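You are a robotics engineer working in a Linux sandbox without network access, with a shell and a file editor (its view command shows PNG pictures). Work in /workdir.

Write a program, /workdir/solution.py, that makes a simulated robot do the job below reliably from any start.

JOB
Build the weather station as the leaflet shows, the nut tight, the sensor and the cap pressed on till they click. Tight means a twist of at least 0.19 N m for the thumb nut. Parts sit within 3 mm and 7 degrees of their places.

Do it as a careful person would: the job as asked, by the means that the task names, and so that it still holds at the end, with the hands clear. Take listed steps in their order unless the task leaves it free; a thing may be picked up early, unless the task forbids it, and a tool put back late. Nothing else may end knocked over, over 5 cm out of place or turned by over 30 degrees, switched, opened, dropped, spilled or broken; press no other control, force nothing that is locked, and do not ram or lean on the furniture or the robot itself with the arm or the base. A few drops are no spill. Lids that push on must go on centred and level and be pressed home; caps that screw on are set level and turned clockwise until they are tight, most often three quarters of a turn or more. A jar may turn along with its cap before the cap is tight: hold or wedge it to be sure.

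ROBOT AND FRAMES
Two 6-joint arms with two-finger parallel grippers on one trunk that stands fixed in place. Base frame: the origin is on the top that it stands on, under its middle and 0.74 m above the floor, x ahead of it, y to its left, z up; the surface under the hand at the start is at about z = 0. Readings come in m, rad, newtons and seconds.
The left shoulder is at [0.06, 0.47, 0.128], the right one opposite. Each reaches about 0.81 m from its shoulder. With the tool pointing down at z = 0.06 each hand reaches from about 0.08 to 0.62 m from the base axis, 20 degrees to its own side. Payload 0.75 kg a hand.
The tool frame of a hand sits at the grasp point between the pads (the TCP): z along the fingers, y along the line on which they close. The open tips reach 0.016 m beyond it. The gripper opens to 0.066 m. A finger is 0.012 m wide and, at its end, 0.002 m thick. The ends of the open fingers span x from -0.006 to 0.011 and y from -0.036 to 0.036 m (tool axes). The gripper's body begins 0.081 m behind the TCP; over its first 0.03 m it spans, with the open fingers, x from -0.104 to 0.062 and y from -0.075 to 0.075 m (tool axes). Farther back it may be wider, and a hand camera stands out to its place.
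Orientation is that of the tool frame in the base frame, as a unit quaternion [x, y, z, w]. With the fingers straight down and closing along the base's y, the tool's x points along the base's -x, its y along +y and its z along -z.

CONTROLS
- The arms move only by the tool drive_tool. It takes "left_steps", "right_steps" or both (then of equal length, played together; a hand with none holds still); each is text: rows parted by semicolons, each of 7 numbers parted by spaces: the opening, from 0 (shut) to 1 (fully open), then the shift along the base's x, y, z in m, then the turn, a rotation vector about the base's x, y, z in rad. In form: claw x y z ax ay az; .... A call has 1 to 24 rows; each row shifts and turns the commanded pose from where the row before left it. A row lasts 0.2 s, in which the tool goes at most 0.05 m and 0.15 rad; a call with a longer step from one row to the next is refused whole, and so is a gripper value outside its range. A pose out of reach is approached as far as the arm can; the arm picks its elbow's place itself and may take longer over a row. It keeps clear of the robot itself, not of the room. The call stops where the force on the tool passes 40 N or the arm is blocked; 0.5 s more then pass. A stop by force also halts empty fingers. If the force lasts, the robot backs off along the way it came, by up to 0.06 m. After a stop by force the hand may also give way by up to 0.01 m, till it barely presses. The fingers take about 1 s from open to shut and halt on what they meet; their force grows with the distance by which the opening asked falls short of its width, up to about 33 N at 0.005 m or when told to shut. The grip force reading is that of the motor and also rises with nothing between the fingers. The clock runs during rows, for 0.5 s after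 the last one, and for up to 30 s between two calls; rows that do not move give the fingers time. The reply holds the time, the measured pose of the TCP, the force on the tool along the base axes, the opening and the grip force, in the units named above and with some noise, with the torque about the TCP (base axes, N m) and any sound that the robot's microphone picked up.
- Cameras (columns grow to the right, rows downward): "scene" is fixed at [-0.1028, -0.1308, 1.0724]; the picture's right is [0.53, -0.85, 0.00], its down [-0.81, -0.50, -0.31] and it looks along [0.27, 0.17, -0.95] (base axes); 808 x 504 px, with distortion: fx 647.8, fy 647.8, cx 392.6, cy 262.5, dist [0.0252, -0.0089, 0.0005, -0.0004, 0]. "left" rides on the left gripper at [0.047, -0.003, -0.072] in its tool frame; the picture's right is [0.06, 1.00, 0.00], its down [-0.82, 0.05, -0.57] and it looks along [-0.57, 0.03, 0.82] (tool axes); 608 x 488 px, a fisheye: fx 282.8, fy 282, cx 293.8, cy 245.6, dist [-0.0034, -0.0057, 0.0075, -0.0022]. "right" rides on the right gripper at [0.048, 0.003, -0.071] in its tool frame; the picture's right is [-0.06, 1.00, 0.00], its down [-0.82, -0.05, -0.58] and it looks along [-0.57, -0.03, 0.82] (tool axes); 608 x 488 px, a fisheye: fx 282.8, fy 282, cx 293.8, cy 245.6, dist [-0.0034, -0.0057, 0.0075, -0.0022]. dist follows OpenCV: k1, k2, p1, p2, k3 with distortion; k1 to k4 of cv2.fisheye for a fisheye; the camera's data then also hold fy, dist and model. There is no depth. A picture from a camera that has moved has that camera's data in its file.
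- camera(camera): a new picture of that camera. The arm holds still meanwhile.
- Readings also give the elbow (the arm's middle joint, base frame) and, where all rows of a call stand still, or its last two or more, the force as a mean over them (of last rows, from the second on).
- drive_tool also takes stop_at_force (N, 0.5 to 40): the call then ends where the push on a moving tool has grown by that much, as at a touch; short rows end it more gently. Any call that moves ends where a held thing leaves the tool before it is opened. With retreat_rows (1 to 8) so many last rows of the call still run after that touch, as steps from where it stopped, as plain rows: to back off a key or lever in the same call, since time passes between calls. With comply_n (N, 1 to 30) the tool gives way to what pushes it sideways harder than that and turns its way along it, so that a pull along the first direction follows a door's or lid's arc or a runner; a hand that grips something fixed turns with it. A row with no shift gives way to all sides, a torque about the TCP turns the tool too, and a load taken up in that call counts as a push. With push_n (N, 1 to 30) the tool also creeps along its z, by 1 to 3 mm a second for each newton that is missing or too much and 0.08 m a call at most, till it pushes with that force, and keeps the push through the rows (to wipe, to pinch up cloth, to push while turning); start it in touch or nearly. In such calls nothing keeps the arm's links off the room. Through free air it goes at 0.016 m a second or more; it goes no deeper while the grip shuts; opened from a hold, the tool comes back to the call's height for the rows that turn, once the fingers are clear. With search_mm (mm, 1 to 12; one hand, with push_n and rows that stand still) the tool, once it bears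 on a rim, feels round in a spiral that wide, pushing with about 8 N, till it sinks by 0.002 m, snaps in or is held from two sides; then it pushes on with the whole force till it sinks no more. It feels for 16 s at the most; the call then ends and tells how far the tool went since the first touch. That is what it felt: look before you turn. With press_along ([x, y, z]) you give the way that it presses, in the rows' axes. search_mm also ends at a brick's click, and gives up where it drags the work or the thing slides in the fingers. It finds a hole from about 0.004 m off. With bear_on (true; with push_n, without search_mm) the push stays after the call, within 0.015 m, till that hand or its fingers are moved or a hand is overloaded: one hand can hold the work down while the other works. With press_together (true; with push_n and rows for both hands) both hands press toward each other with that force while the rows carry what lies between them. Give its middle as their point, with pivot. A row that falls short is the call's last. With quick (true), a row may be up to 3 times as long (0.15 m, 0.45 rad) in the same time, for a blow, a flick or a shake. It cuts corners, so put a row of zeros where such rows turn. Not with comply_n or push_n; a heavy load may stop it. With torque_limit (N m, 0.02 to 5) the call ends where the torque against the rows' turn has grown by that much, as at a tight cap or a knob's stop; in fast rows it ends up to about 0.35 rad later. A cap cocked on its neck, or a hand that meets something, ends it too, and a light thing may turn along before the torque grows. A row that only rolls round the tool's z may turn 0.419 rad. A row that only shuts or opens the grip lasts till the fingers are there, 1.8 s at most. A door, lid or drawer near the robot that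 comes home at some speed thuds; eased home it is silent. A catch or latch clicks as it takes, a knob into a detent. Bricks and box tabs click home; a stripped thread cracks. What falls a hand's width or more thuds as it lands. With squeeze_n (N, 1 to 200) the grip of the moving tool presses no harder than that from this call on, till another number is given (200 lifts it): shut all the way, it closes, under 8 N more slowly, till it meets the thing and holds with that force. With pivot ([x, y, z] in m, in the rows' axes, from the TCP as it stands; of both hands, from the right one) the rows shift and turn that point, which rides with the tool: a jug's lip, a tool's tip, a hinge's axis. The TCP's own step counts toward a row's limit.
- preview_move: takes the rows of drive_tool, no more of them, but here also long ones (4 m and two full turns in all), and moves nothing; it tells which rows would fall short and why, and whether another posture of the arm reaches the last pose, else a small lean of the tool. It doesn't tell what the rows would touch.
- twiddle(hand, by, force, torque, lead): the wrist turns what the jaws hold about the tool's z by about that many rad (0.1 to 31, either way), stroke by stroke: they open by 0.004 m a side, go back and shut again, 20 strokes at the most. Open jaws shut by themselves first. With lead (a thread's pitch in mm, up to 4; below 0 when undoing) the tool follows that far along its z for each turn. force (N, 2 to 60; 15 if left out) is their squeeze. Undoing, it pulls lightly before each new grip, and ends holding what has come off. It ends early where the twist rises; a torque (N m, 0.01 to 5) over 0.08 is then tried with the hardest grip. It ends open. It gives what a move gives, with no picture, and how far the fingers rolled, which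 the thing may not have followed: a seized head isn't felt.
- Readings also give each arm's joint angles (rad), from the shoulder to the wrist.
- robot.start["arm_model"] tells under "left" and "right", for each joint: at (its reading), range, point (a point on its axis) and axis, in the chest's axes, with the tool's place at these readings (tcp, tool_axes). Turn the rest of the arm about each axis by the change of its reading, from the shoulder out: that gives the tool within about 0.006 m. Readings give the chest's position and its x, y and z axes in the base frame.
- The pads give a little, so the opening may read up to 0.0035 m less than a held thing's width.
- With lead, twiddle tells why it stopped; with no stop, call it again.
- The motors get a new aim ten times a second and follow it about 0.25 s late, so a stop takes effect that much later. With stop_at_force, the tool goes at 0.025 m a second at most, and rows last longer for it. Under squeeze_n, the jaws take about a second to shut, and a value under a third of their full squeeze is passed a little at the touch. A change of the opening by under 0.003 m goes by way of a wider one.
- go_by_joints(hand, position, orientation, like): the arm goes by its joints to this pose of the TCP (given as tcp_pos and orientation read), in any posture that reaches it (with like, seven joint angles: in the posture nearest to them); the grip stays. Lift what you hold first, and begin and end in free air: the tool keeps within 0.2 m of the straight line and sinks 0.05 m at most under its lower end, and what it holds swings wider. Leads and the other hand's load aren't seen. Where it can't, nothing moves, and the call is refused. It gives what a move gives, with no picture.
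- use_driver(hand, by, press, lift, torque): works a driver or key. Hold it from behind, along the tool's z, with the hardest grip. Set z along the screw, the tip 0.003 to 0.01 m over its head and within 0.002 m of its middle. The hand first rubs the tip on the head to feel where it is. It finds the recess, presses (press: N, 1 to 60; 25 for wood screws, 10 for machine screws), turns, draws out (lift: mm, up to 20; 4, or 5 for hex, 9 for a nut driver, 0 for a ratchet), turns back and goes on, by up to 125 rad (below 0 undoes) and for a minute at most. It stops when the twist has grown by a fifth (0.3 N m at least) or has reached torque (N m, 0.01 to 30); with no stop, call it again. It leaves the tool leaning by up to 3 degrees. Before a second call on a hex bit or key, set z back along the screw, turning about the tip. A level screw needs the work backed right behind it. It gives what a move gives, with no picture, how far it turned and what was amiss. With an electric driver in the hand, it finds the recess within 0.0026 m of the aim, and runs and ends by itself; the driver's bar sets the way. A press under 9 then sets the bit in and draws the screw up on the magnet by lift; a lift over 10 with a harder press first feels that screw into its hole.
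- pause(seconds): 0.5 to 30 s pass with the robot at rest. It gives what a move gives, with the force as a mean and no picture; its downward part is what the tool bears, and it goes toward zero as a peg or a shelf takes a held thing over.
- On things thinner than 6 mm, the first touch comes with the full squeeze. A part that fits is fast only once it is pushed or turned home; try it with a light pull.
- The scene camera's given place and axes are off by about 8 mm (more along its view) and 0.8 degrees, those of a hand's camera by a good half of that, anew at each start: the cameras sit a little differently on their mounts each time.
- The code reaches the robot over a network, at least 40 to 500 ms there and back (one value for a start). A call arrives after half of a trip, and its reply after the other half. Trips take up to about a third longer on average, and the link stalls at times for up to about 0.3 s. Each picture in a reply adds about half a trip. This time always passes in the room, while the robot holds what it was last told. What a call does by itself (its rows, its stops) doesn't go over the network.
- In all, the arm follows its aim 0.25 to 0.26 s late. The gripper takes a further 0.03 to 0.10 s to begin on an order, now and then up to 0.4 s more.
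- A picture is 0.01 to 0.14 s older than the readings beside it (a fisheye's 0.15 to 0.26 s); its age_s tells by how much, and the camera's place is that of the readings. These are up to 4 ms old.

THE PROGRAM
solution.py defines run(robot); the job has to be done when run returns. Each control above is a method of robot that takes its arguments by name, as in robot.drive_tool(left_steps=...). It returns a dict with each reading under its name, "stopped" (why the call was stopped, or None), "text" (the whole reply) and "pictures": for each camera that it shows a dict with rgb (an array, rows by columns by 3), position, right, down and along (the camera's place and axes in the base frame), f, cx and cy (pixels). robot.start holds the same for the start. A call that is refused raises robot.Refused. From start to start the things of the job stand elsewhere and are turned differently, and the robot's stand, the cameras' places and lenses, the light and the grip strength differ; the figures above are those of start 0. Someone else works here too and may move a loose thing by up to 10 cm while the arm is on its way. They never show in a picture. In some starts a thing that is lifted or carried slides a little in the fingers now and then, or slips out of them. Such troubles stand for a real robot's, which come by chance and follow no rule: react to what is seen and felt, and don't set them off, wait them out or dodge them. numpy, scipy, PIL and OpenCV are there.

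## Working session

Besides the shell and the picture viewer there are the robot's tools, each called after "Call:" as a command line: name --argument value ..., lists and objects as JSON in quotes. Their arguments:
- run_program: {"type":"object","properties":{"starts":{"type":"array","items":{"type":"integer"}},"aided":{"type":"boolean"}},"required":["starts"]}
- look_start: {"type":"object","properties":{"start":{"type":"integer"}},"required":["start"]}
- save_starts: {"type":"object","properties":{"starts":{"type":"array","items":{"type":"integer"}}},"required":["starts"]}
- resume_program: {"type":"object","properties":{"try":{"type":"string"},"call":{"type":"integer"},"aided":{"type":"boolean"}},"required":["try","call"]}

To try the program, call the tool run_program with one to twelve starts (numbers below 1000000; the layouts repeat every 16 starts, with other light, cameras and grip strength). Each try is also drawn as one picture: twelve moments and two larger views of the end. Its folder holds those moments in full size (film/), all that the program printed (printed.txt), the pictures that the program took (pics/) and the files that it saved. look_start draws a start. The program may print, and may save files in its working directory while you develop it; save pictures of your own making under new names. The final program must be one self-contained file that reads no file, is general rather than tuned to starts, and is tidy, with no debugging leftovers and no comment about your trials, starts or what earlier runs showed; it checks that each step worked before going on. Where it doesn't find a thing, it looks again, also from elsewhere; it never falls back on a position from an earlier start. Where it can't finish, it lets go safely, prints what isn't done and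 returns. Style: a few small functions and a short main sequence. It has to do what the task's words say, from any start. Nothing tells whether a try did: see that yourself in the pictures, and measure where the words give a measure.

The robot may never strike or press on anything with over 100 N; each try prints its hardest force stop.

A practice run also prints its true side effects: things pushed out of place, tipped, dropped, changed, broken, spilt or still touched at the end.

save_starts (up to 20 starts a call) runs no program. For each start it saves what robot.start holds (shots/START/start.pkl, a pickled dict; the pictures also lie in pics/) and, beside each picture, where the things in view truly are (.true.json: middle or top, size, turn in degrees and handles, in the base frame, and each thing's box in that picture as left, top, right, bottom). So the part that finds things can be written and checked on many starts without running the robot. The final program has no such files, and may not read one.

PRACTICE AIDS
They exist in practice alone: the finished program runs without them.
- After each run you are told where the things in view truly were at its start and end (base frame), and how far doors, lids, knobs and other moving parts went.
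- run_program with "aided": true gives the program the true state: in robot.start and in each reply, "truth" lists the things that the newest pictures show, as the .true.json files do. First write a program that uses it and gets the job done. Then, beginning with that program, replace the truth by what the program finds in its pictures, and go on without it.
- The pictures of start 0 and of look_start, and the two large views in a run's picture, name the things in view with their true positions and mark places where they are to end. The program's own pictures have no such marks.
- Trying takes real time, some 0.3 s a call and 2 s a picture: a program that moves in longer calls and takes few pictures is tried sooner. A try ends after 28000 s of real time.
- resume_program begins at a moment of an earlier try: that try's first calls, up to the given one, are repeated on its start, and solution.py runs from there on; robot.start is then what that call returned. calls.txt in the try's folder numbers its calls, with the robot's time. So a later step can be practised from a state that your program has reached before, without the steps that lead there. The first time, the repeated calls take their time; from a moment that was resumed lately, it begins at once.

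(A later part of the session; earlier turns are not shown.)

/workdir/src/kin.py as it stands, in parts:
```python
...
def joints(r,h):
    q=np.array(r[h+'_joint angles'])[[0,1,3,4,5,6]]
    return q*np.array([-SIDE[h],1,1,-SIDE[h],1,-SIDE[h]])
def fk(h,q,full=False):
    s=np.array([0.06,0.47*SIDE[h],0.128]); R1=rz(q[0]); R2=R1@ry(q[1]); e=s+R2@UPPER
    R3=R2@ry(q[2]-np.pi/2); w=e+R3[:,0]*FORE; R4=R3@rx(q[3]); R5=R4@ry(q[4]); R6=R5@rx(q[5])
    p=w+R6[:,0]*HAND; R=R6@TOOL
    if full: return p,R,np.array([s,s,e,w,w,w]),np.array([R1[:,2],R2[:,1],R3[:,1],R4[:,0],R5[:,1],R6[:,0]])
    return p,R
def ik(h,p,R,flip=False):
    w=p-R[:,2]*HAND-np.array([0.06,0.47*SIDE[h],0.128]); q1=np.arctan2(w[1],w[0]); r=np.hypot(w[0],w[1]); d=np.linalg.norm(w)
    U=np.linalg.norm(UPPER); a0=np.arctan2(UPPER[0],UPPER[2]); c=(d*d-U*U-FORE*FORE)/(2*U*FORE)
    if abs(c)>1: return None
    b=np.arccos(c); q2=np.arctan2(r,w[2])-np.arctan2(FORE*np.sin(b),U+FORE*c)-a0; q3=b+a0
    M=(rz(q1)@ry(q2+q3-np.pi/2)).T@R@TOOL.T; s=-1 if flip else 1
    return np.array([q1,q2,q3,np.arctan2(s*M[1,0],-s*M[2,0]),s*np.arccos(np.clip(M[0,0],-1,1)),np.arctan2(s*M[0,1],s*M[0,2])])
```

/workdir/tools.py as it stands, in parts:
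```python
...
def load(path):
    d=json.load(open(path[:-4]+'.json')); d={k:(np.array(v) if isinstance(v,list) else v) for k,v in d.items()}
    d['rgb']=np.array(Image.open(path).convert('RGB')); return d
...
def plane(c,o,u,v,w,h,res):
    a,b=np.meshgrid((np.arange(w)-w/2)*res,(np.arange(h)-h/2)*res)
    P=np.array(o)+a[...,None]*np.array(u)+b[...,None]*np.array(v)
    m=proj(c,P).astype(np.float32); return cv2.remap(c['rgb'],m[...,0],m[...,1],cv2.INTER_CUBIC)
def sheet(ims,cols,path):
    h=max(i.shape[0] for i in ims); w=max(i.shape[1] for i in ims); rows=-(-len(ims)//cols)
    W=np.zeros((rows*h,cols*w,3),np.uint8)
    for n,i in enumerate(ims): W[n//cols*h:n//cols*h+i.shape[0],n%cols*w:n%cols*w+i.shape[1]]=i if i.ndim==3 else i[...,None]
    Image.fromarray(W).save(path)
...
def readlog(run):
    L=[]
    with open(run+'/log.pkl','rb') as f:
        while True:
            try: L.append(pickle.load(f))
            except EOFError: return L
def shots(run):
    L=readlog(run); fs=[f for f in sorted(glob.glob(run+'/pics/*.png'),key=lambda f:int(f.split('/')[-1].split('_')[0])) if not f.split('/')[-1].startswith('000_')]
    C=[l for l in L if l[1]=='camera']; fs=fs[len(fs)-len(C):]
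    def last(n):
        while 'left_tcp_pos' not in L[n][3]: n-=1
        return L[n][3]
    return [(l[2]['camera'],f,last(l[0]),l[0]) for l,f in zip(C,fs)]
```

Call:
run_program --starts '[0,3,4]' --aided true

```text
start 0: the program ran to its end; ended at 210 s after 158 calls; force stops 0; side effects: none; picture: runs/004_start0/film.png
truly, at the start (base frame, m): mast foot middle [0.326, -0.005, 0.086], turned -7.0 degrees; louvre dish middle [0.151, 0.053, 0.008], turned -88.0 degrees; louvre dish middle [0.347, 0.098, 0.008], turned -177.0 degrees; louvre dish middle [0.126, 0.343, 0.008], turned 65.0 degrees; louvre dish middle [0.154, 0.197, 0.008], turned -105.0 degrees; roof dish middle [0.386, 0.27, 0.008], turned 175.0 degrees; ball bearing middle [0.257, -0.2, 0.021], turned -90.0 degrees; rotor hub middle [0.351, -0.411, 0.011], turned -23.0 degrees; wind cup middle [0.415, -0.176, 0.008], turned 55.0 degrees; wind cup middle [0.454, -0.296, 0.008], turned -35.0 degrees; wind cup middle [0.213, -0.2, 0.011], turned 141.0 degrees; humidity sensor middle [0.416, -0.385, 0.01], turned -9.0 degrees; thumb nut middle [0.188, -0.107, 0.007], turned -167.0 degrees; mast cap middle [0.37, 0.207, 0.012], turned 0.0 degrees; parts board middle [0.295, -0.245, 0.014], turned -90.0 degrees; leaflet middle [0.567, -0.024, 0.133], turned -92.0 degrees
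truly, at the end (base frame, m): mast foot middle [0.326, -0.005, 0.086], turned -7.0 degrees; louvre dish middle [0.151, 0.053, 0.008], turned -88.0 degrees; louvre dish middle [0.347, 0.098, 0.008], turned -177.0 degrees; louvre dish middle [0.126, 0.343, 0.008], turned 65.0 degrees; louvre dish middle [0.154, 0.197, 0.008], turned -105.0 degrees; roof dish middle [0.386, 0.27, 0.008], turned 175.0 degrees; ball bearing middle [0.257, -0.2, 0.021], turned -90.0 degrees; rotor hub middle [0.351, -0.411, 0.011], turned -23.0 degrees; wind cup middle [0.415, -0.176, 0.008], turned 55.0 degrees; wind cup middle [0.454, -0.296, 0.008], turned -35.0 degrees; wind cup middle [0.213, -0.2, 0.011], turned 141.0 degrees; humidity sensor middle [0.416, -0.385, 0.01], turned -9.0 degrees; thumb nut middle [0.188, -0.107, 0.007], turned -167.0 degrees; mast cap middle [0.37, 0.207, 0.012], turned 0.0 degrees; parts board middle [0.295, -0.245, 0.014], turned -90.0 degrees
58 left [0.28 0.2  0.22] err [-0.0019  0.0034  0.0077] [-0.2  0.8  0.5] None [-6.7, 8.5, -4.2] 0.0659
60 left [0.2945 0.2083 0.2186] err [-0.0022  0.0021  0.0072] [-0.3  0.9  0. ] None [-7.0, 7.8, -6.8] 0.0659
62 left [0.2897 0.2055 0.2191] err [0.0003 0.0024 0.0068] [0.3 0.7 0. ] None [0.5, 0.3, 0.7] 0.0659
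64 left [0.2849 0.2027 0.2195] err [0.0023 0.0006 0.0057] [ 0.4  0.8 -0. ] None [8.6, -9.2, 5.4] 0.0659
66 left [0.28 0.2  0.22] err [0.0025 0.0001 0.0046] [0.2 1.  0.1] None [9.7, -9.9, 4.6] 0.0659
68 left [0.2751 0.1974 0.2205] err [0.0026 0.0003 0.0042] [0.6 0.8 0. ] None [8.7, -9.8, 4.6] 0.0659
70 left [0.2652 0.1923 0.2215] err [0.0017 0.0004 0.0049] [ 0.2  0.8 -0. ] None [3.9, -6.4, 0.8] 0.0659
72 left [0.28 0.2  0.22] err [-0.0025  0.002   0.0077] [-0.3  0.8  0.1] None [-6.5, 7.8, -6.8] 0.0659
74 left [0.2849 0.2027 0.2195] err [-0.0031  0.0026  0.0069] [-0.3  0.7  0.1] None [-6.2, 8.7, -7.2] 0.0659
78 left [0.3  0.42 0.25] err [0.0012 0.0005 0.01  ] [-0.8  0.5  0.1] None [8.9, -3.2, 6.0] 0.033
80 left [0.3  0.42 0.25] err [0.001  0.0005 0.0099] [-0.8  0.5  0.1] None [4.7, -1.0, 0.9] 0.0
135 right [ 0.28 -0.2   0.22] err [-0.0021 -0.002   0.    ] [0.2 0.2 0. ] None [-6.2, -8.5, -3.8] 0.0659
137 right [ 0.2689 -0.1875  0.2186] err [-0.0005 -0.0005  0.0003] [ 0.4 -0.2  0.3] None [-6.0, -7.9, -5.8] 0.0659
139 right [ 0.2727 -0.1916  0.2191] err [-0.0011  0.0011  0.0001] [0.2 0.5 0.3] None [-1.4, -2.9, -2.2] 0.0659
141 right [ 0.2764 -0.1958  0.2195] err [-0.0004  0.0029 -0.0028] [-0.1  0.8  0.3] None [7.5, 9.8, 4.2] 0.0659
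143 right [ 0.28 -0.2   0.22] err [-0.0013  0.0032 -0.0023] [-0.4  0.9  0.3] None [8.1, 9.3, 4.5] 0.0659
145 right [ 0.2836 -0.2043  0.2205] err [-0.0005  0.0028 -0.0026] [-0.2  0.8  0.3] None [7.6, 9.6, 4.6] 0.0659
147 right [ 0.2905 -0.213   0.2215] err [-0.0005  0.0021 -0.0016] [-0.2  0.7  0.3] None [7.9, 9.4, 3.6] 0.0659
149 right [ 0.28 -0.2   0.22] err [-0.0011 -0.0021  0.0001] [ 0.3 -0.2  0.4] None [-6.8, -7.3, -5.8] 0.0659
151 right [ 0.2764 -0.1958  0.2195] err [-0.0001 -0.0027  0.0003] [ 0.1 -0.2 -0.1] None [-5.8, -8.8, -6.4] 0.0659
155 right [ 0.3  -0.42  0.25] err [-0.0019  0.0011  0.0037] [ 0.7  0.  -0.1] None [5.1, 0.8, 3.7] 0.033
157 right [ 0.3  -0.42  0.25] err [-0.0019  0.0006  0.0036] [ 0.5  0.  -0.1] None [3.3, 0.9, 0.4] 0.0

start 3: the program ran to its end; ended at 189 s after 158 calls; force stops 0; side effects: none; picture: runs/004_start3/film.png
truly, at the start (base frame, m): mast foot middle [0.127, -0.011, 0.086], turned 92.0 degrees; louvre dish middle [0.263, 0.012, 0.008], turned -95.0 degrees; louvre dish middle [-0.003, 0.167, 0.008], turned -122.0 degrees; louvre dish middle [0.069, 0.285, 0.008], turned 107.0 degrees; louvre dish middle [0.171, 0.247, 0.008], turned 75.0 degrees; roof dish middle [0.278, 0.332, 0.008], turned -17.0 degrees; ball bearing middle [0.107, -0.2, 0.021], turned -90.0 degrees; rotor hub middle [0.151, -0.27, 0.022], turned -169.0 degrees; wind cup middle [-0.084, -0.245, 0.008], turned -152.0 degrees; wind cup middle [0.309, -0.292, 0.008], turned -83.0 degrees; wind cup middle [0.275, -0.212, 0.008], turned 17.0 degrees; humidity sensor middle [0.232, 0.065, 0.01], turned -35.0 degrees; thumb nut middle [0.238, -0.104, 0.007], turned 120.0 degrees; mast cap middle [0.301, -0.408, 0.012], turned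 121.0 degrees; leaflet middle [0.432, 0.043, 0.133], turned -96.0 degrees; parts board middle [0.145, -0.245, 0.014], turned -90.0 degrees
truly, at the end (base frame, m): mast foot middle [0.127, -0.011, 0.086], turned 92.0 degrees; louvre dish middle [0.263, 0.012, 0.008], turned -95.0 degrees; louvre dish middle [-0.003, 0.167, 0.008], turned -122.0 degrees; louvre dish middle [0.069, 0.285, 0.008], turned 107.0 degrees; louvre dish middle [0.171, 0.247, 0.008], turned 75.0 degrees; roof dish middle [0.278, 0.332, 0.008], turned -17.0 degrees; ball bearing middle [0.107, -0.2, 0.021], turned -90.0 degrees; rotor hub middle [0.151, -0.27, 0.022], turned -169.0 degrees; wind cup middle [-0.084, -0.245, 0.008], turned -152.0 degrees; wind cup middle [0.309, -0.292, 0.008], turned -83.0 degrees; wind cup middle [0.275, -0.212, 0.008], turned 17.0 degrees; humidity sensor middle [0.232, 0.065, 0.01], turned -35.0 degrees; thumb nut middle [0.238, -0.104, 0.007], turned 120.0 degrees; mast cap middle [0.301, -0.408, 0.012], turned 121.0 degrees; parts board middle [0.145, -0.245, 0.014], turned -90.0 degrees; leaflet middle [0.432, 0.043, 0.133], turned -96.0 degrees
58 left [0.28 0.2  0.22] err [-0.0049  0.0031  0.0057] [-0.3  0.5  0.4] None [-4.9, 7.7, -3.8] 0.066
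60 left [0.2945 0.2083 0.2186] err [-0.0053  0.0017  0.0053] [-0.6  0.5  0.2] None [-6.7, 7.3, -6.1] 0.066
62 left [0.2897 0.2055 0.2191] err [-0.0024  0.0008  0.0051] [-0.3  0.4  0.1] None [6.2, -4.6, 3.6] 0.066
64 left [0.2849 0.2027 0.2195] err [-0.0021  0.0012  0.0027] [-0.1  0.9  0.1] None [8.4, -8.7, 5.3] 0.066
66 left [0.28 0.2  0.22] err [-0.0017  0.0004  0.0018] [ 0.2  0.7 -0. ] None [7.4, -8.5, 3.5] 0.066
68 left [0.2751 0.1974 0.2205] err [-0.0013  0.0008  0.0025] [ 0.1  0.6 -0.1] None [7.4, -8.1, 4.1] 0.066
70 left [0.2652 0.1923 0.2215] err [-0.0017  0.0003  0.0027] [-0.1  0.6  0.2] None [6.6, -8.8, 2.6] 0.066
72 left [0.28 0.2  0.22] err [-0.0049  0.0002  0.0043] [-0.6  0.6  0.2] None [-6.2, 8.3, -5.6] 0.066
74 left [0.2849 0.2027 0.2195] err [-0.0051  0.0004  0.0049] [-0.7  0.6  0.2] None [-3.3, 4.9, -3.6] 0.066
78 left [0.3  0.42 0.25] err [-0.0016  0.0037  0.005 ] [-1.   0.2  0.1] None [5.1, -0.5, 2.7] 0.033
80 left [0.3  0.42 0.25] err [-0.0018  0.0039  0.005 ] [-0.9  0.2  0.1] None [3.2, -1.3, -0.3] 0.0
135 right [ 0.28 -0.2   0.22] err [-0.0005 -0.0019  0.0006] [-0.3 -0.1 -0.3] None [-5.8, -6.2, -3.3] 0.066
137 right [ 0.2689 -0.1875  0.2186] err [ 0.0017 -0.002   0.0002] [-0.1 -0.4  0.2] None [-5.2, -6.2, -5.3] 0.066
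139 right [ 0.2727 -0.1916  0.2191] err [ 0.0007  0.0012 -0.0002] [-0.   0.2  0.2] None [4.2, 6.7, 3.7] 0.066
141 right [ 0.2764 -0.1958  0.2195] err [ 0.0004  0.0019 -0.0026] [-0.5  0.7  0.2] None [6.3, 9.3, 3.3] 0.066
143 right [ 0.28 -0.2   0.22] err [-0.0003  0.0018 -0.0028] [-0.2  0.4  0. ] None [7.6, 9.7, 4.7] 0.066
145 right [ 0.2836 -0.2043  0.2205] err [-0.0008  0.0024 -0.0023] [-0.3  0.7  0. ] None [6.1, 8.5, 3.3] 0.066
147 right [ 0.2905 -0.213   0.2215] err [-0.0007  0.0012 -0.0016] [-0.3  0.5 -0.1] None [8.2, 9.3, 3.9] 0.066
149 right [ 0.28 -0.2   0.22] err [ 0.     -0.003   0.0013] [ 0.  -0.2  0.1] None [-6.0, -6.1, -4.5] 0.066
151 right [ 0.2764 -0.1958  0.2195] err [ 0.0001 -0.0027  0.0003] [-0.3 -0.2  0.2] None [-5.9, -7.6, -4.2] 0.066
155 right [ 0.3  -0.42  0.25] err [ 0.0003 -0.0006  0.0002] [0.2 0.3 0.1] None [2.7, 1.2, -2.2] 0.033
157 right [ 0.3  -0.42  0.25] err [ 0.0002 -0.0004  0.0003] [0.5 0.3 0.1] None [3.4, 1.0, 1.2] 0.0

start 4: the program ran to its end; ended at 190 s after 158 calls; force stops 0; side effects: none; picture: runs/004_start4/film.png
truly, at the start (base frame, m): mast foot middle [0.245, 0.019, 0.086], turned -118.0 degrees; louvre dish middle [0.374, 0.327, 0.008], turned 106.0 degrees; louvre dish middle [0.278, 0.279, 0.008], turned 22.0 degrees; louvre dish middle [0.077, 0.135, 0.008], turned 167.0 degrees; louvre dish middle [0.159, 0.225, 0.008], turned 159.0 degrees; roof dish middle [0.323, 0.451, 0.008], turned -153.0 degrees; ball bearing middle [0.207, -0.15, 0.021], turned -90.0 degrees; rotor hub middle [0.155, -0.272, 0.017], turned 112.0 degrees; wind cup middle [0.375, -0.134, 0.008], turned -103.0 degrees; wind cup middle [0.384, 0.075, 0.008], turned -158.0 degrees; wind cup middle [0.068, -0.031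, 0.008], turned -142.0 degrees; humidity sensor middle [0.235, -0.215, 0.021], turned -53.0 degrees; thumb nut middle [0.371, -0.281, 0.007], turned -21.0 degrees; mast cap middle [0.217, 0.16, 0.012], turned 118.0 degrees; leaflet middle [0.544, 0.029, 0.133], turned -87.0 degrees; parts board middle [0.245, -0.195, 0.014], turned -90.0 degrees
truly, at the end (base frame, m): mast foot middle [0.245, 0.019, 0.086], turned -118.0 degrees; louvre dish middle [0.374, 0.327, 0.008], turned 106.0 degrees; louvre dish middle [0.278, 0.279, 0.008], turned 22.0 degrees; louvre dish middle [0.077, 0.135, 0.008], turned 167.0 degrees; louvre dish middle [0.159, 0.225, 0.008], turned 159.0 degrees; roof dish middle [0.323, 0.451, 0.008], turned -153.0 degrees; ball bearing middle [0.207, -0.15, 0.021], turned -90.0 degrees; rotor hub middle [0.155, -0.272, 0.017], turned 112.0 degrees; wind cup middle [0.375, -0.134, 0.008], turned -103.0 degrees; wind cup middle [0.384, 0.075, 0.008], turned -158.0 degrees; wind cup middle [0.068, -0.031, 0.008], turned -142.0 degrees; humidity sensor middle [0.235, -0.215, 0.021], turned -53.0 degrees; thumb nut middle [0.371, -0.281, 0.007], turned -21.0 degrees; mast cap middle [0.217, 0.16, 0.012], turned 118.0 degrees; parts board middle [0.245, -0.195, 0.014], turned -90.0 degrees
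58 left [0.28 0.2  0.22] err [-0.003   0.0046  0.0043] [-0.5  0.6  0.3] None [-5.4, 7.8, -3.1] 0.0661
60 left [0.2945 0.2083 0.2186] err [-0.0034  0.0028  0.004 ] [-0.9  0.4  0.2] None [-4.3, 5.9, -3.5] 0.0661
62 left [0.2897 0.2055 0.2191] err [-0.0014  0.0034  0.0036] [-0.3  0.6  0.2] None [-1.2, 1.4, -1.0] 0.0661
64 left [0.2849 0.2027 0.2195] err [-0.0006  0.0016  0.0026] [0.1 0.7 0.1] None [5.7, -6.7, 3.8] 0.0661
66 left [0.28 0.2  0.22] err [0.0001 0.0021 0.0005] [0.3 0.6 0.1] None [8.1, -9.3, 4.5] 0.0661
68 left [0.2751 0.1974 0.2205] err [0.0005 0.0016 0.0013] [0.3 0.9 0. ] None [6.5, -7.9, 2.5] 0.0661
70 left [0.2652 0.1923 0.2215] err [0.0003 0.0012 0.0015] [ 0.2  1.  -0. ] None [7.8, -8.7, 4.3] 0.0661
72 left [0.28 0.2  0.22] err [-0.0024  0.0024  0.0047] [-0.7  0.5  0.2] None [-5.8, 7.7, -4.9] 0.0661
74 left [0.2849 0.2027 0.2195] err [-0.0025  0.0027  0.0048] [-0.7  0.3  0.1] None [-7.7, 5.9, -5.0] 0.0661
78 left [0.3  0.42 0.25] err [-0.0002  0.0028  0.0057] [-0.8  0.1  0.1] None [7.4, -1.9, 3.4] 0.0331
80 left [0.3  0.42 0.25] err [-0.0003  0.0029  0.0057] [-0.8  0.1  0.1] None [2.4, -1.0, -0.5] 0.0
135 right [ 0.28 -0.2   0.22] err [-0.0031 -0.0039 -0.0006] [ 0.1  0.1 -0.3] None [-6.3, -6.6, -3.9] 0.0661
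137 right [ 0.2689 -0.1875  0.2186] err [-0.0011 -0.0053 -0.0002] [ 0.4 -0.2 -0.2] None [-5.7, -8.6, -6.6] 0.0661
139 right [ 0.2727 -0.1916  0.2191] err [-0.0022 -0.003  -0.0004] [ 0.2  0.5 -0.3] None [2.5, 3.1, 1.1] 0.0661
141 right [ 0.2764 -0.1958  0.2195] err [-0.0005 -0.0009 -0.001 ] [ 0.1  0.4 -0.3] None [5.7, 9.4, 4.3] 0.0661
143 right [ 0.28 -0.2   0.22] err [-0.0005 -0.001  -0.0016] [-0.1  0.3  0.1] None [7.1, 10.6, 4.1] 0.0661
145 right [ 0.2836 -0.2043  0.2205] err [ 0.0002 -0.0017 -0.001 ] [-0.   0.5  0. ] None [7.9, 9.8, 5.5] 0.0661
147 right [ 0.2905 -0.213   0.2215] err [ 0.001  -0.0019 -0.0003] [ 0.1  0.4 -0. ] None [7.9, 8.2, 4.9] 0.0661
149 right [ 0.28 -0.2   0.22] err [-0.0013 -0.0056  0.001 ] [ 0.  -0.2  0.1] None [-6.3, -7.1, -6.4] 0.0661
151 right [ 0.2764 -0.1958  0.2195] err [-0.0016 -0.0048  0.0011] [ 0.2 -0.1  0.1] None [-4.8, -8.0, -6.0] 0.0661
155 right [ 0.3  -0.42  0.25] err [-0.0001 -0.0033  0.0029] [ 0.6 -0.1  0.1] None [8.2, 0.7, 3.1] 0.0331
157 right [ 0.3  -0.42  0.25] err [-0.0004 -0.0034  0.0028] [ 0.5 -0.1  0.1] None [5.2, -0.2, 1.5] 0.0
```

```bash
cd /workdir; ls -la --time-style=full-iso runs/*/solution.py runs/*/calls.txt
```

```text
-rw-r--r-- 1 agent agent  648 1970-01-01 00:00:00.000000000 +0000 runs/002_start0/calls.txt
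-rw-r--r-- 1 agent agent 1737 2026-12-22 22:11:35.559014747 +0000 runs/002_start0/solution.py
-rw-r--r-- 1 agent agent 1448 1970-01-01 00:00:00.000000000 +0000 runs/003_start0/calls.txt
-rw-r--r-- 1 agent agent 3499 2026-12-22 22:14:07.712174475 +0000 runs/003_start0/solution.py
-rw-r--r-- 1 agent agent 3143 1970-01-01 00:00:00.000000000 +0000 runs/004_start0/calls.txt
-rw-r--r-- 1 agent agent 5847 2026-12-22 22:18:56.204317151 +0000 runs/004_start0/solution.py
-rw-r--r-- 1 agent agent 3133 1970-01-01 00:00:00.000000000 +0000 runs/004_start3/calls.txt
-rw-r--r-- 1 agent agent 5847 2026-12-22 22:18:58.404985195 +0000 runs/004_start3/solution.py
-rw-r--r-- 1 agent agent 3131 1970-01-01 00:00:00.000000000 +0000 runs/004_start4/calls.txt
-rw-r--r-- 1 agent agent 5847 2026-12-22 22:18:57.374118728 +0000 runs/004_start4/solution.py
```

```bash
cd /workdir; cat > a1.py <<'EOF'
from tools import *
import sys
exec(open('src/kin.py').read())
L=readlog(sys.argv[1]); h=sys.argv[2]
p=np.array(L[0][3][h+'_tcp_pos']); R=Rot.from_quat(L[0][3][h+'_orientation']); qp=None
for n,name,kw,r in L[1:]:
    if h+'_steps' in kw:
        for row in kw[h+'_steps'].split(';'):
            v=np.array(row.split(),float); p=p+v[1:4]; R=Rot.from_rotvec(v[4:])*R
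    elif name!='pause': continue
    q=joints(r,h); c=ik(h,p,R.as_matrix()); pp,RR,P,A=fk(h,q,True)
    J=np.hstack([np.cross(A,pp-P),A]); tau=J@np.r_[r[h+'_wrist_force'],r[h+'_ft_torque']]
    if n>int(sys.argv[3]): print(n,((q-c)*1000).round(0),tau.round(2),np.sign(q-qp) if qp is not None else '',(np.array(r[h+'_tcp_pos'])-p).round(4)*1000,r['stopped'] or '')
    qp=q
print(r['text'][-300:])
EOF
python3 a1.py runs/004_start0 left 0
```

```text
1 [  3.  15. -16.  -3.  11.  -1.] [-0.17 -0.71 -4.34 -0.05 -3.08 -0.05]  [ 2.1 -1.6 -1.5] 
2 [  8.   7. -22. -10.   9.   4.] [-0.09 -0.32 -3.03 -0.03 -1.99 -0.06] [ 1. -1.  1. -1. -1.  1.] [ 2.6 -0.9  4.7] 
5 [ 11. -29.  -7.   3.  16.   7.] [ 0.14 -0.91 -1.46  0.22  0.11  0.1 ] [-1.  1.  1. -1. -1. -1.] [1.6 2.9 8.8] 
7 [ 15. -27.   6. -17.  19.  10.] [ 0.18  0.43  3.19 -0.04  1.27 -0.03] [-1.  1. -1.  1.  1.  1.] [-2.7  5.4  5.7] 
9 [ 10.   6. -15. -19.  35.   5.] [ 0.33  1.1   4.15 -0.21  2.21  0.03] [ 1.  1. -1.  1.  1.  1.] [-2.4  2.5  2.7] 
11 [  8. -20.  17. -29.   7.  22.] [ 0.62  1.48  4.51 -0.26  3.16  0.04] [-1.  1. -1.  1. -1. -1.] [-3.   6.1  2. ] 
13 [  2.  20. -33.   3.  46. -10.] [ 0.65 -0.2  -3.74 -0.37 -2.61  0.03] [ 1. -1.  1. -1. -1.  1.] [ 0.5 -0.6  3.7] 
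15 [ 16. -46.  -6. -50. -52.  76.] [-0.05 -1.87 -2.21  0.51  0.41 -0.08] [-1.  1.  1.  1. -1. -1.] [-0.2  1.4  7.1] 
17 [  9. -17. -12. -18.  26.  21.] [ 0.45  0.42  2.55 -0.11  0.76 -0.04] [-1. -1. -1. -1.  1.  1.] [-1.3  2.6  7.3] 
19 [  1. -24.  -8. -12.   1.  28.] [ 0.34 -0.93 -1.01  0.48 -0.15 -0.03] [-1. -1.  1.  1. -1. -1.] [-1.4  0.1  7.6] 
21 [  9.   9. -25. -22.  31.   8.] [ 0.12  0.14  3.04 -0.65  1.46 -0.03] [ 1.  1. -1. -1.  1.  1.] [-2.1 -0.4  3.8] 
23 [ 15.  -9. -21. -14.  29.  20.] [-0.04 -1.14 -1.27  0.1   0.28  0.01] [-1. -1.  1. -1. -1. -1.] [ 1.4 -0.3  8.6] 
25 [  5.  13. -16.  -8.  37.   5.] [-0.18  0.93  3.87  0.14  1.88 -0.02] [ 1.  1. -1. -1.  1.  1.] [-1.9  1.7  0.3] 
27 [  4.  11. -40.  86.  53. -85.] [ 0.35 -0.16 -2.07 -0.11 -1.04  0.11] [-1. -1.  1. -1. -1.  1.] [ 0.6 -1.2  3.2] 
29 [ 10.  -4. -11. -18.  41.  24.] [0.   0.5  3.03 0.18 1.6  0.02] [ 1.  1. -1.  1.  1. -1.] [-3.   3.8  3.5] 
31 [ 13.  -1. -24. -26.  50.  37.] [-0.01 -0.46 -3.81 -0.13 -1.88  0.08] [ 1. -1.  1. -1. -1. -1.] [-2.  -0.4  5.9] 
33 [  6. -14.   6.  -8.   6.  18.] [ 0.23  0.88  3.66 -0.17  1.83 -0.04] [-1.  1. -1.  1.  1. -1.] [-0.1  4.1  2.8] 
35 [ -6. -28.  32.   8. -15.  -6.] [-1.19  0.63  3.67  0.5   2.39  0.02] [ 1.  1. -1. -1.  1. -1.] [-2.8  5.1  2.2] 
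37 [ 16.   5. -33.  13.  63.  -8.] [ 0.65 -0.15 -2.64 -0.35 -1.76  0.05] [ 1. -1.  1. -1. -1.  1.] [-0.   0.6  6.9] 
39 [ -6. -15.  -2.   7. -13. -19.] [ 0.48 -0.4  -0.53 -0.04  0.04  0.12] [-1.  1. -1. -1. -1. -1.] [-1.   0.9  4.8] 
41 [  5. -21.  16. -14.   2.   3.] [ 0.05  1.27  4.26  0.04  2.23 -0.01] [-1.  1. -1.  1.  1. -1.] [-2.9  3.6  4.4] 
43 [ 12.  17. -26. -24.  39.   8.] [-0.57 -0.33 -3.84 -0.21 -2.29 -0.02] [-1. -1.  1.  1.  1.  1.] [-0.8  1.   1.6] 
45 [  3.  -5. -13. -17.  24.  20.] [ 0.14  0.12 -3.38  0.05 -1.9  -0.05] [-1. -1.  1. -1. -1. -1.] [-1.   0.8  4.1] 
47 [ -7. -28.  16.   1.   7.  16.] [ 0.85  0.34  3.04 -0.87  1.47 -0.04] [ 1.  1. -1.  1.  1. -1.] [-3.7  4.6  5.8] 
49 [ 26. -23. -10.   6.  66.   3.] [-0.69  0.44  2.75  0.29  1.13 -0.08] [ 1. -1.  1. -1. -1.  1.] [-4.9  3.5  7.8] 
51 [ 24. -22. -15. -79.  -1.  98.] [ 1.11  0.38  2.58 -0.64  1.03 -0.04] [-1. -1. -1.  1. -1. -1.] [-2.1  5.3  2.7] 
53 [  3.  -3. -16.  -5.  23.   8.] [-0.18  0.91  3.63 -0.09  1.81 -0.01] [-1.  1. -1. -1.  1. -1.] [-0.7  1.8  6.2] 
55 [ 18.  -6. -24. -20.  59.  28.] [-0.36 -0.16 -2.92 -0.11 -1.45 -0.  ] [ 1. -1.  1.  1. -1.  1.] [-0.7  3.   8.1] 
57 [  6.  -8. -13.  -9.  22.  13.] [-0.24  0.54  3.32 -0.05  1.48 -0.03] [ 1.  1. -1. -1.  1. -1.] [-2.1  1.7  6.1] 
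58 [ 12.  -9. -15. -14.  30.   2.] [ 0.1   0.68  3.76  0.13  2.46 -0.03] [-1.  1. -1. -1. -1.  1.] [-1.8  3.6  7.8] 
60 [  8.  -8. -15. -14.  27.   9.] [-0.03  1.14  3.92 -0.13  1.84  0.02] [ 1.  1. -1.  1.  1.  1.] [-2.1  2.3  7.4] 
62 [  9.   2. -27.  -4.  37.   8.] [0.19 0.1  0.11 0.23 0.32 0.01] [-1.  0. -1.  0.  0. -1.] [0.4 2.6 7. ] 
64 [ 12.  12. -33.  -8.  35.  11.] [ 0.18 -0.34 -3.82  0.22 -2.15  0.02] [-1.  0.  1. -1. -1. -1.] [2.4 0.8 5.8] 
66 [ 14.  12. -29. -12.  31.  13.] [ 0.4   0.01 -3.91  0.28 -2.46  0.01] [-1. -1.  1. -1. -1. -1.] [2.6 0.3 4.7] 
68 [ 10.  13. -32.  -4.  34.   9.] [ 0.21 -0.02 -3.74  0.22 -2.3   0.01] [-1. -1.  1. -1. -1. -1.] [2.7 0.6 4.4] 
70 [ 10.   8. -26. -10.  30.   9.] [-0.27  0.35 -1.87 -0.1  -1.59  0.04] [-1. -1.  1. -1. -1. -1.] [1.8 0.6 5. ] 
72 [  7.  -9. -15. -14.  30.   4.] [-0.04  1.01  3.76 -0.08  1.69 -0.  ] [ 1.  1. -1.  1.  1.  1.] [-2.4  2.2  7.8] 
74 [  7. -12.  -9. -13.  25.   4.] [ 0.32  1.12  3.99  0.11  1.78 -0.03] [ 1.  1. -1.  1.  1.  1.] [-3.   2.8  7. ] 
76 [  7. -11. -14. -13.  27.   4.] [-0.39  0.6   3.01 -0.3   1.48  0.  ] [ 0.  1. -1.  0.  1.  0.] [-2.2  1.9  7.4] 
77 [ 11.  14. -43. -12.  37.   7.] [ 0.03  0.09 -2.45 -0.05 -1.85  0.  ] [ 1. -1.  1. -1.  1.  1.] [ 2.1 -0.2  9.6] 
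78 [ 16.  11. -42. -16.  37.  14.] [-0.33 -0.15 -3.27 -0.22 -1.76 -0.  ] [ 1. -1.  1. -1.  0.  1.] [ 1.3  0.7 10.1] 
80 [ 18.  11. -42. -16.  37.  14.] [ 0.01  0.14 -1.35 -0.03 -1.23 -0.02] [1. 0. 0. 0. 0. 0.] [ 1.1  0.7 10. ] 
153 [ 18.   4. -38. -16.  41.  14.] [ 0.27 -0.05 -0.2   0.12 -0.15 -0.05] [ 0. -1.  1.  0.  1.  0.] [-0.6  1.5 10.3] 
taken
```

```bash
cd /workdir; cat > a1.py <<'EOF'
from tools import *
import sys
from scipy.optimize import least_squares
exec(open('src/kin.py').read())
L=readlog(sys.argv[1]); h=sys.argv[2]
p=np.array(L[0][3][h+'_tcp_pos']); R=Rot.from_quat(L[0][3][h+'_orientation']); D=[]
for n,name,kw,r in L[1:]:
    if h+'_steps' not in kw: continue
    path=[]
    for row in kw[h+'_steps'].split(';'):
        v=np.array(row.split(),float); p=p+v[1:4]; R=Rot.from_rotvec(v[4:])*R; path.append(ik(h,p,R.as_matrix()))
    q=joints(r,h); pp,RR,P,A=fk(h,q,True)
    tau=np.r_[np.cross(A,P[3]-P)[:3]@r[h+'_wrist_force'],A[3:]@r[h+'_ft_torque']]
    g=np.zeros(6)
    for m,c,k in ((.8,(P[1]+P[2])/2,2),(.8,(P[2]+P[3])/2,3),(.8,P[3]+RR@[-.015,0,.09],6)): g[:k]+=(np.cross(A,c-P)@[0,0,-9.8*m])[:k]
    D.append((n,p,R.as_matrix(),q,tau,np.array(path),g))
def res(x):
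    E=Rot.from_rotvec(x[3:6]).as_matrix(); out=[]; s=D[0][5][0].copy()
    for n,p,R,q,tau,path,g in D:
        for c in path: s=np.clip(s,c-abs(x[6:12]),c+abs(x[6:12]))
        out.append(q-ik(h,p+x[:3],R@E)-(s-c)-g*x[12:18])
    return np.array(out)*1000
x=least_squares(lambda x:res(x).ravel(),np.r_[np.zeros(6),np.ones(6)*.005,np.zeros(6)],loss='soft_l1',f_scale=2).x
print((x*1000).round(1).reshape(-1,6)); print(res(x).std(0))
if len(sys.argv)>3:
  for d,e in zip(D,res(x)): print(d[0],e.round(0),d[4].round(1),d[3].round(1))
EOF
python3 a1.py runs/004_start0 left 0; for s in 0 3 4; do python3 a1.py runs/004_start$s right; done;  python3 a1.py runs/004_start3 left
```

```text
[[ -0.1   1.6  10.3  16.1  -8.3   0.1]
 [  2.5   9.4  10.    2.3   2.7   3.3]
 [-46.7   3.2   1.4  10.4  25.9  -5.6]]
[3.4707 5.4377 7.6589 3.6432 8.9097 4.0664]
1 [ 2. -2.  4.  2. -4. -0.] [-0.2  2.4 -1.3  0.1  0.3 -0.1] [-0.9  0.3  1.1 -0.   1.7 -0.9]
2 [ -7.  -5.  13.   4. -16.  -9.] [-0.2  1.7 -1.   0.1 -0.3 -0.1] [-0.2 -0.4  1.9 -0.   1.6 -0.2]
5 [  4.   4.   9.  -1. -12.   3.] [ 0.3 -1.  -1.6  0.1  0.3  0.1] [-0.6 -0.3  2.3 -0.1  1.2 -1.1]
7 [-0. -6.  6. -3. -3.  0.] [ 0.1 -0.8  1.9 -0.1 -0.2 -0. ] [-1.  -0.1  2.1  0.   1.6 -0. ]
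9 [ 3. -7.  7. -6. -3. -3.] [ 0.  -1.1  2.  -0.1 -0.3  0. ] [-0.7  0.3  1.3  0.1  1.8  1.1]
11 [ -1. -18.  15.  -7. -16.   2.] [ 0.1 -1.6  1.4 -0.1  0.2  0. ] [-1.3  0.3  1.2  0.2  1.3 -0.2]
13 [-5.  2.  5. -5. -3.  2.] [-0.2  2.3 -1.3  0.1 -0.3  0. ] [-1.2 -0.2  2.  -0.4  1.3  1.9]
15 [  3.   3.   1.  11.   1. -12.] [ 0.2 -1.1 -1.4 -0.1 -0.3 -0.1] [-1.2 -0.1  2.5  1.8  0.7 -0.8]
17 [-4.  3. -9. -5.  3.  4.] [ 0.2 -0.3  1.8  0.1 -0.3 -0. ] [-1.5 -0.1  2.1  0.3  1.6  0.2]
19 [ 1.  5. -2. -3. -1. -1.] [ 0.5 -0.7 -0.8 -0.1 -0.3 -0. ] [-1.8 -0.2  2.2  0.8  1.3 -1.5]
21 [-1.  3. -1. -6. -3. -8.] [-0.4 -1.2  1.7 -0.1 -0.3 -0. ] [-0.8 -0.1  1.6  0.3  1.8  0.8]
23 [ 2. 10. -2. -1. -2.  0.] [-0.  -1.4 -1.6  0.1  0.3  0. ] [-1.4 -0.1  2.   0.   1.3 -0. ]
25 [ -1.   4.   6.  -2. -11.   0.] [-0.1 -0.9  2.   0.1 -0.3 -0. ] [-0.7  0.   1.7 -0.1  1.5  1.4]
27 [ -8.   3.   3.   1. -14.   0.] [-0.1  0.9 -1.   0.1 -0.2  0.1] [-1.  -0.5  2.3 -0.8  0.5  2.5]
29 [-2.  0.  2. -0. -6. -0.] [ 0.1 -1.1  1.4  0.  -0.2  0. ] [-0.9 -0.2  2.  -0.1  1.1  0.9]
31 [-8.  5.  1. -3. -7. -2.] [-0.1  1.4 -1.9  0.1  0.3  0.1] [-0.8 -0.4  2.4 -0.1  0.9  0.6]
33 [  2.  -4.   7.  -1. -10.   9.] [ 0.  -0.9  1.8 -0.1 -0.4 -0. ] [-1.4 -0.1  1.6  0.1  1.4 -1. ]
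35 [ -5. -13.  10.   3. -10.  -1.] [-0.1 -1.5  1.5  0.1 -0.1  0. ] [-1.3  0.5  1.4 -0.4  1.6 -1.1]
37 [-2.  1.  1.  0.  4.  1.] [-0.2  1.5 -1.   0.1 -0.3  0.1] [-0.4 -0.4  2.4 -0.7  0.8  1.6]
39 [-8.  6.  0. -6. -1.  0.] [ 0.4 -0.1 -0.3  0.1  0.3  0.1] [-0.9 -0.3  2.3 -1.8  0.6  0.4]
41 [ -4. -12.   8.  -1.  -9.  -6.] [ 0.2 -1.   2.  -0.1 -0.3 -0. ] [-0.9  0.3  1.5 -0.1  1.5 -0.5]
43 [-0. -3.  6. -5.  3. -1.] [-0.4  2.  -1.6 -0.1  0.3 -0. ] [-1.3  0.2  1.5  0.1  1.6  0.7]
45 [-4.  0. -6. -1.  1.  2.] [ 0.1  2.  -1.5 -0.   0.3 -0. ] [-1.4 -0.1  2.1  0.   0.9 -0.7]
47 [ -1. -10.   3.   1.   1.   3.] [-0.1 -1.   1.7 -0.1 -0.3 -0. ] [-1.2 -0.   2.   0.7  1.1 -2. ]
49 [ 7. -2.  5. -5. 10.  8.] [-0.2 -0.7  1.6 -0.1 -0.3 -0.1] [-0.3 -0.4  2.5 -0.6  0.9  1.4]
51 [ 4. -1.  4. -4. -6.  7.] [ 0.4 -0.6  1.6 -0.1 -0.3 -0. ] [-0.9 -0.6  2.4  1.1  0.8  0.2]
53 [ -1.   1. -10.   3.   9.   0.] [-0.2 -0.9  1.8  0.1 -0.3 -0. ] [-1.2  0.1  1.3  0.   1.8 -0.5]
55 [ 4. -5.  2.  1. 11.  5.] [-0.3  1.3 -1.5  0.1  0.3 -0. ] [-1.1 -0.2  2.3  0.   1.2  0.8]
57 [-1.  1. -5. -2.  4.  0.] [-0.3 -0.9  1.8  0.1 -0.3 -0. ] [-0.6 -0.2  1.7 -0.   1.6 -0.6]
58 [  1.   1. -13.  -6.   8.  -3.] [ 0.1 -1.8  1.3  0.1  0.3 -0. ] [-0.9 -0.   1.6 -0.   1.6 -0.5]
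60 [  2.   1. -13.  -1.  10.   3.] [-0.  -0.7  2.1 -0.1 -0.2  0. ] [-0.8 -0.   1.6  0.   1.6 -0.5]
62 [ -2.   1. -15.   4.  15.  -4.] [ 0.2 -0.2 -0.2  0.1  0.3  0. ] [-0.9 -0.   1.6  0.   1.6 -0.5]
64 [  1.   3. -11.   0.  13.  -1.] [ 0.2  1.8 -1.7  0.1  0.3  0. ] [-0.9 -0.   1.6  0.   1.6 -0.5]
66 [ 3.  3. -7. -4.  9.  2.] [ 0.4  2.5 -1.5  0.1  0.3  0. ] [-0.9 -0.   1.6 -0.   1.6 -0.5]
68 [ -1.   4. -10.   4.  12.  -2.] [ 0.2  2.3 -1.4  0.1  0.3  0. ] [-0.9 -0.   1.6 -0.   1.6 -0.5]
70 [-1. -0. -4. -2.  8. -1.] [-0.3  1.9 -0.3  0.1 -0.1  0. ] [-0.9 -0.1  1.6 -0.   1.5 -0.6]
72 [  1.   1. -13.  -1.  13.  -1.] [-0.  -0.7  2.1 -0.1 -0.3 -0. ] [-0.9 -0.   1.6 -0.   1.6 -0.5]
74 [ 1. -2. -7. -0.  8. -1.] [ 0.3 -0.7  2.2 -0.1 -0.3 -0. ] [-0.9 -0.   1.6 -0.   1.6 -0.5]
77 [-4.  2. -9.  0. 13. -6.] [ 0.   1.9 -0.6 -0.  -0.3  0. ] [-0.2 -0.4  1.8 -0.   1.7 -0.2]
78 [ 1. -1. -8. -4. 13.  1.] [-0.4  1.6 -1.5  0.1  0.1 -0. ] [-0.2 -0.4  1.8 -0.   1.7 -0.2]
80 [ 3. -1. -8. -4. 13.  1.] [-0.   1.4 -0.1 -0.  -0.3 -0. ] [-0.2 -0.4  1.8 -0.   1.7 -0.2]
[[ -0.    0.5   6.2 -12.9 -15.3  -1. ]
 [  1.6   8.    7.2   2.6   3.9   2. ]
 [ 52.6   2.2   2.7  20.7  15.9  49.1]]
[2.8011 4.935  4.0624 3.5209 4.0099 4.4611]
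[[ -1.   -1.2   5.2  -7.9 -10.5  -1.1]
 [  2.   10.4   5.4   2.    2.7   3.2]
 [ 20.    2.9   1.4   4.8   2.8 -15.1]]
[4.5065 6.7829 8.467  3.2802 5.0251 5.4038]
[[  0.5  -2.1   6.9 -13.3 -16.9   1. ]
 [  1.1   8.2   7.8   1.9   2.9   1.9]
 [-18.4   2.3   2.8   8.2   7.7   6.7]]
[4.2783 4.5651 6.658  2.4517 4.5992 5.5948]
[[ -2.5   0.   11.3  20.3 -10.4   1.4]
 [  1.    7.2   6.1   2.1   3.4   2.5]
 [-48.4   2.1   3.3  15.   -5.9  55.7]]
[5.4269 6.3343 8.1113 4.0265 4.5797 7.6476]
```

```bash
cd /workdir; cat > a2.py <<'EOF'
from tools import *
exec(open('src/kin.py').read())
for H in ('left','right'):
    S=[(r,load(f),n) for run in (0,3,4) for h,f,r,n in shots(f'runs/004_start{run}') if h==H]
    t=[];Rs=[]
    for r,c,n in S:
        Rm=Rot.from_quat(r[H+'_orientation']).as_matrix(); t.append(Rm.T@(c['position']-r[H+'_tcp_pos'])); Rs.append(Rm.T@np.stack([c['right'],c['down'],c['along']],1))
    t0=np.mean(t,0); R0=Rot.from_matrix(Rs).mean(); print(H,t0*1000,np.std(t,0)*1000,R0.as_rotvec().tolist()); R0=R0.as_matrix()
    A=[]
    for r,c,n in S:
        R=Rot.from_matrix(np.stack([c['right'],c['down'],c['along']],1)).as_matrix()@R0.T; p=c['position']-R@t0
        A.append([joints(r,H),ik(H,p,R),ik(H,np.array(r[H+'_tcp_pos']),Rot.from_quat(r[H+'_orientation']).as_matrix())])
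    A=np.array(A); Q=2*np.pi/4096
    for k in range(3): print('quant',abs(np.exp(2j*np.pi*A[:37,k]/Q).mean(0)).round(2))
    for a,b in ((0,1),(0,2),(1,2)): print(a,b,np.median(abs(A[:,a]-A[:,b]),0)*1000)
    print(((A[26:35,1]-A[26,1])*1000).round(1))
EOF
python3 a2.py
```

```text
left [ 47.3983  -2.7933 -71.1078] [0.3782 0.4295 0.2689] [-0.49064305989475426, -0.4618209279403423, 1.4590106478541567]
quant [0.14 0.07 0.15 0.09 0.26 0.2 ]
quant [0.22 0.17 0.07 0.14 0.33 0.08]
quant [0.12 0.22 0.06 0.04 0.24 0.15]
0 1 [0.8536 1.4722 1.7816 0.8775 1.5143 1.0396]
0 2 [0.5168 0.6025 0.607  0.8531 0.754  1.1022]
1 2 [0.8078 1.5407 2.0347 0.7858 1.7431 1.203 ]
[[  0.    0.    0.    0.    0.    0. ]
 [ 27.3  30.8 -30.4  31.8  28.   35.5]
 [ 17.4  30.3 -29.8  30.   27.   26.1]
 [  9.6  31.  -28.6  17.   16.4  17.7]
 [  2.5  20.7 -14.    2.8   0.9   9.9]
 [-11.3  11.7  -5.2   0.4  -6.3  -3.6]
 [-30.  -13.1  19.6 -25.3 -31.1 -22.5]
 [ -3.4  -0.   -0.5   0.2  -0.9   2.4]
 [  6.4   8.2  -5.8  10.6   4.9  12.7]]
right [ 47.4318   2.9155 -70.9781] [0.662  0.4887 0.2474] [-0.4685600303790013, -0.497969564591294, 1.573850447207709]
quant [0.02 0.14 0.19 0.13 0.29 0.16]
quant [0.15 0.19 0.19 0.12 0.18 0.18]
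quant [0.07 0.13 0.17 0.2  0.07 0.24]
0 1 [0.8456 1.8523 2.2373 1.563  0.9738 1.2879]
0 2 [0.6835 0.5698 0.6539 0.9231 1.0646 1.1956]
1 2 [1.0777 2.1121 2.1238 1.5331 1.0801 1.2705]
[[  0.    0.    0.    0.    0.    0. ]
 [ 30.8  33.1 -33.5  26.8  24.3  26.1]
 [ 20.7  33.  -34.4  23.5  25.1  16.3]
 [ 12.8  33.  -27.6  12.9  13.2   8.9]
 [  5.7  25.3 -20.9   3.1  10.4   1.1]
 [ -7.   12.5  -7.1  -7.4  -4.8 -12.2]
 [-27.   -8.6  11.2 -28.7 -21.  -32. ]
 [ -0.3  -0.9   0.8  -4.2  -4.5  -7.5]
 [ 10.1  10.2 -10.4   1.3   7.2  12.1]]
```

```bash
cd /workdir; cat > a3.py <<'EOF'
from tools import *
S=shots('runs/004_start3')
ims=[]
for i in (0,3,8,40,43,45):
    c=load(S[i][1]); im=plane(c,[.2,.15 if i<37 else -.15,0],[0,-1,0],[-1,0,0],500,450,.001)
    g=np.log(im.mean(2).astype(np.float32)+10); g=cv2.GaussianBlur(g,(0,0),1.2)-cv2.GaussianBlur(g,(0,0),5)
    ims.append(np.clip(128+g*2500,0,255).astype(np.uint8))
sheet(ims,3,'v/a.png')
EOF
python3 a3.py
```

```text
(no output)
```

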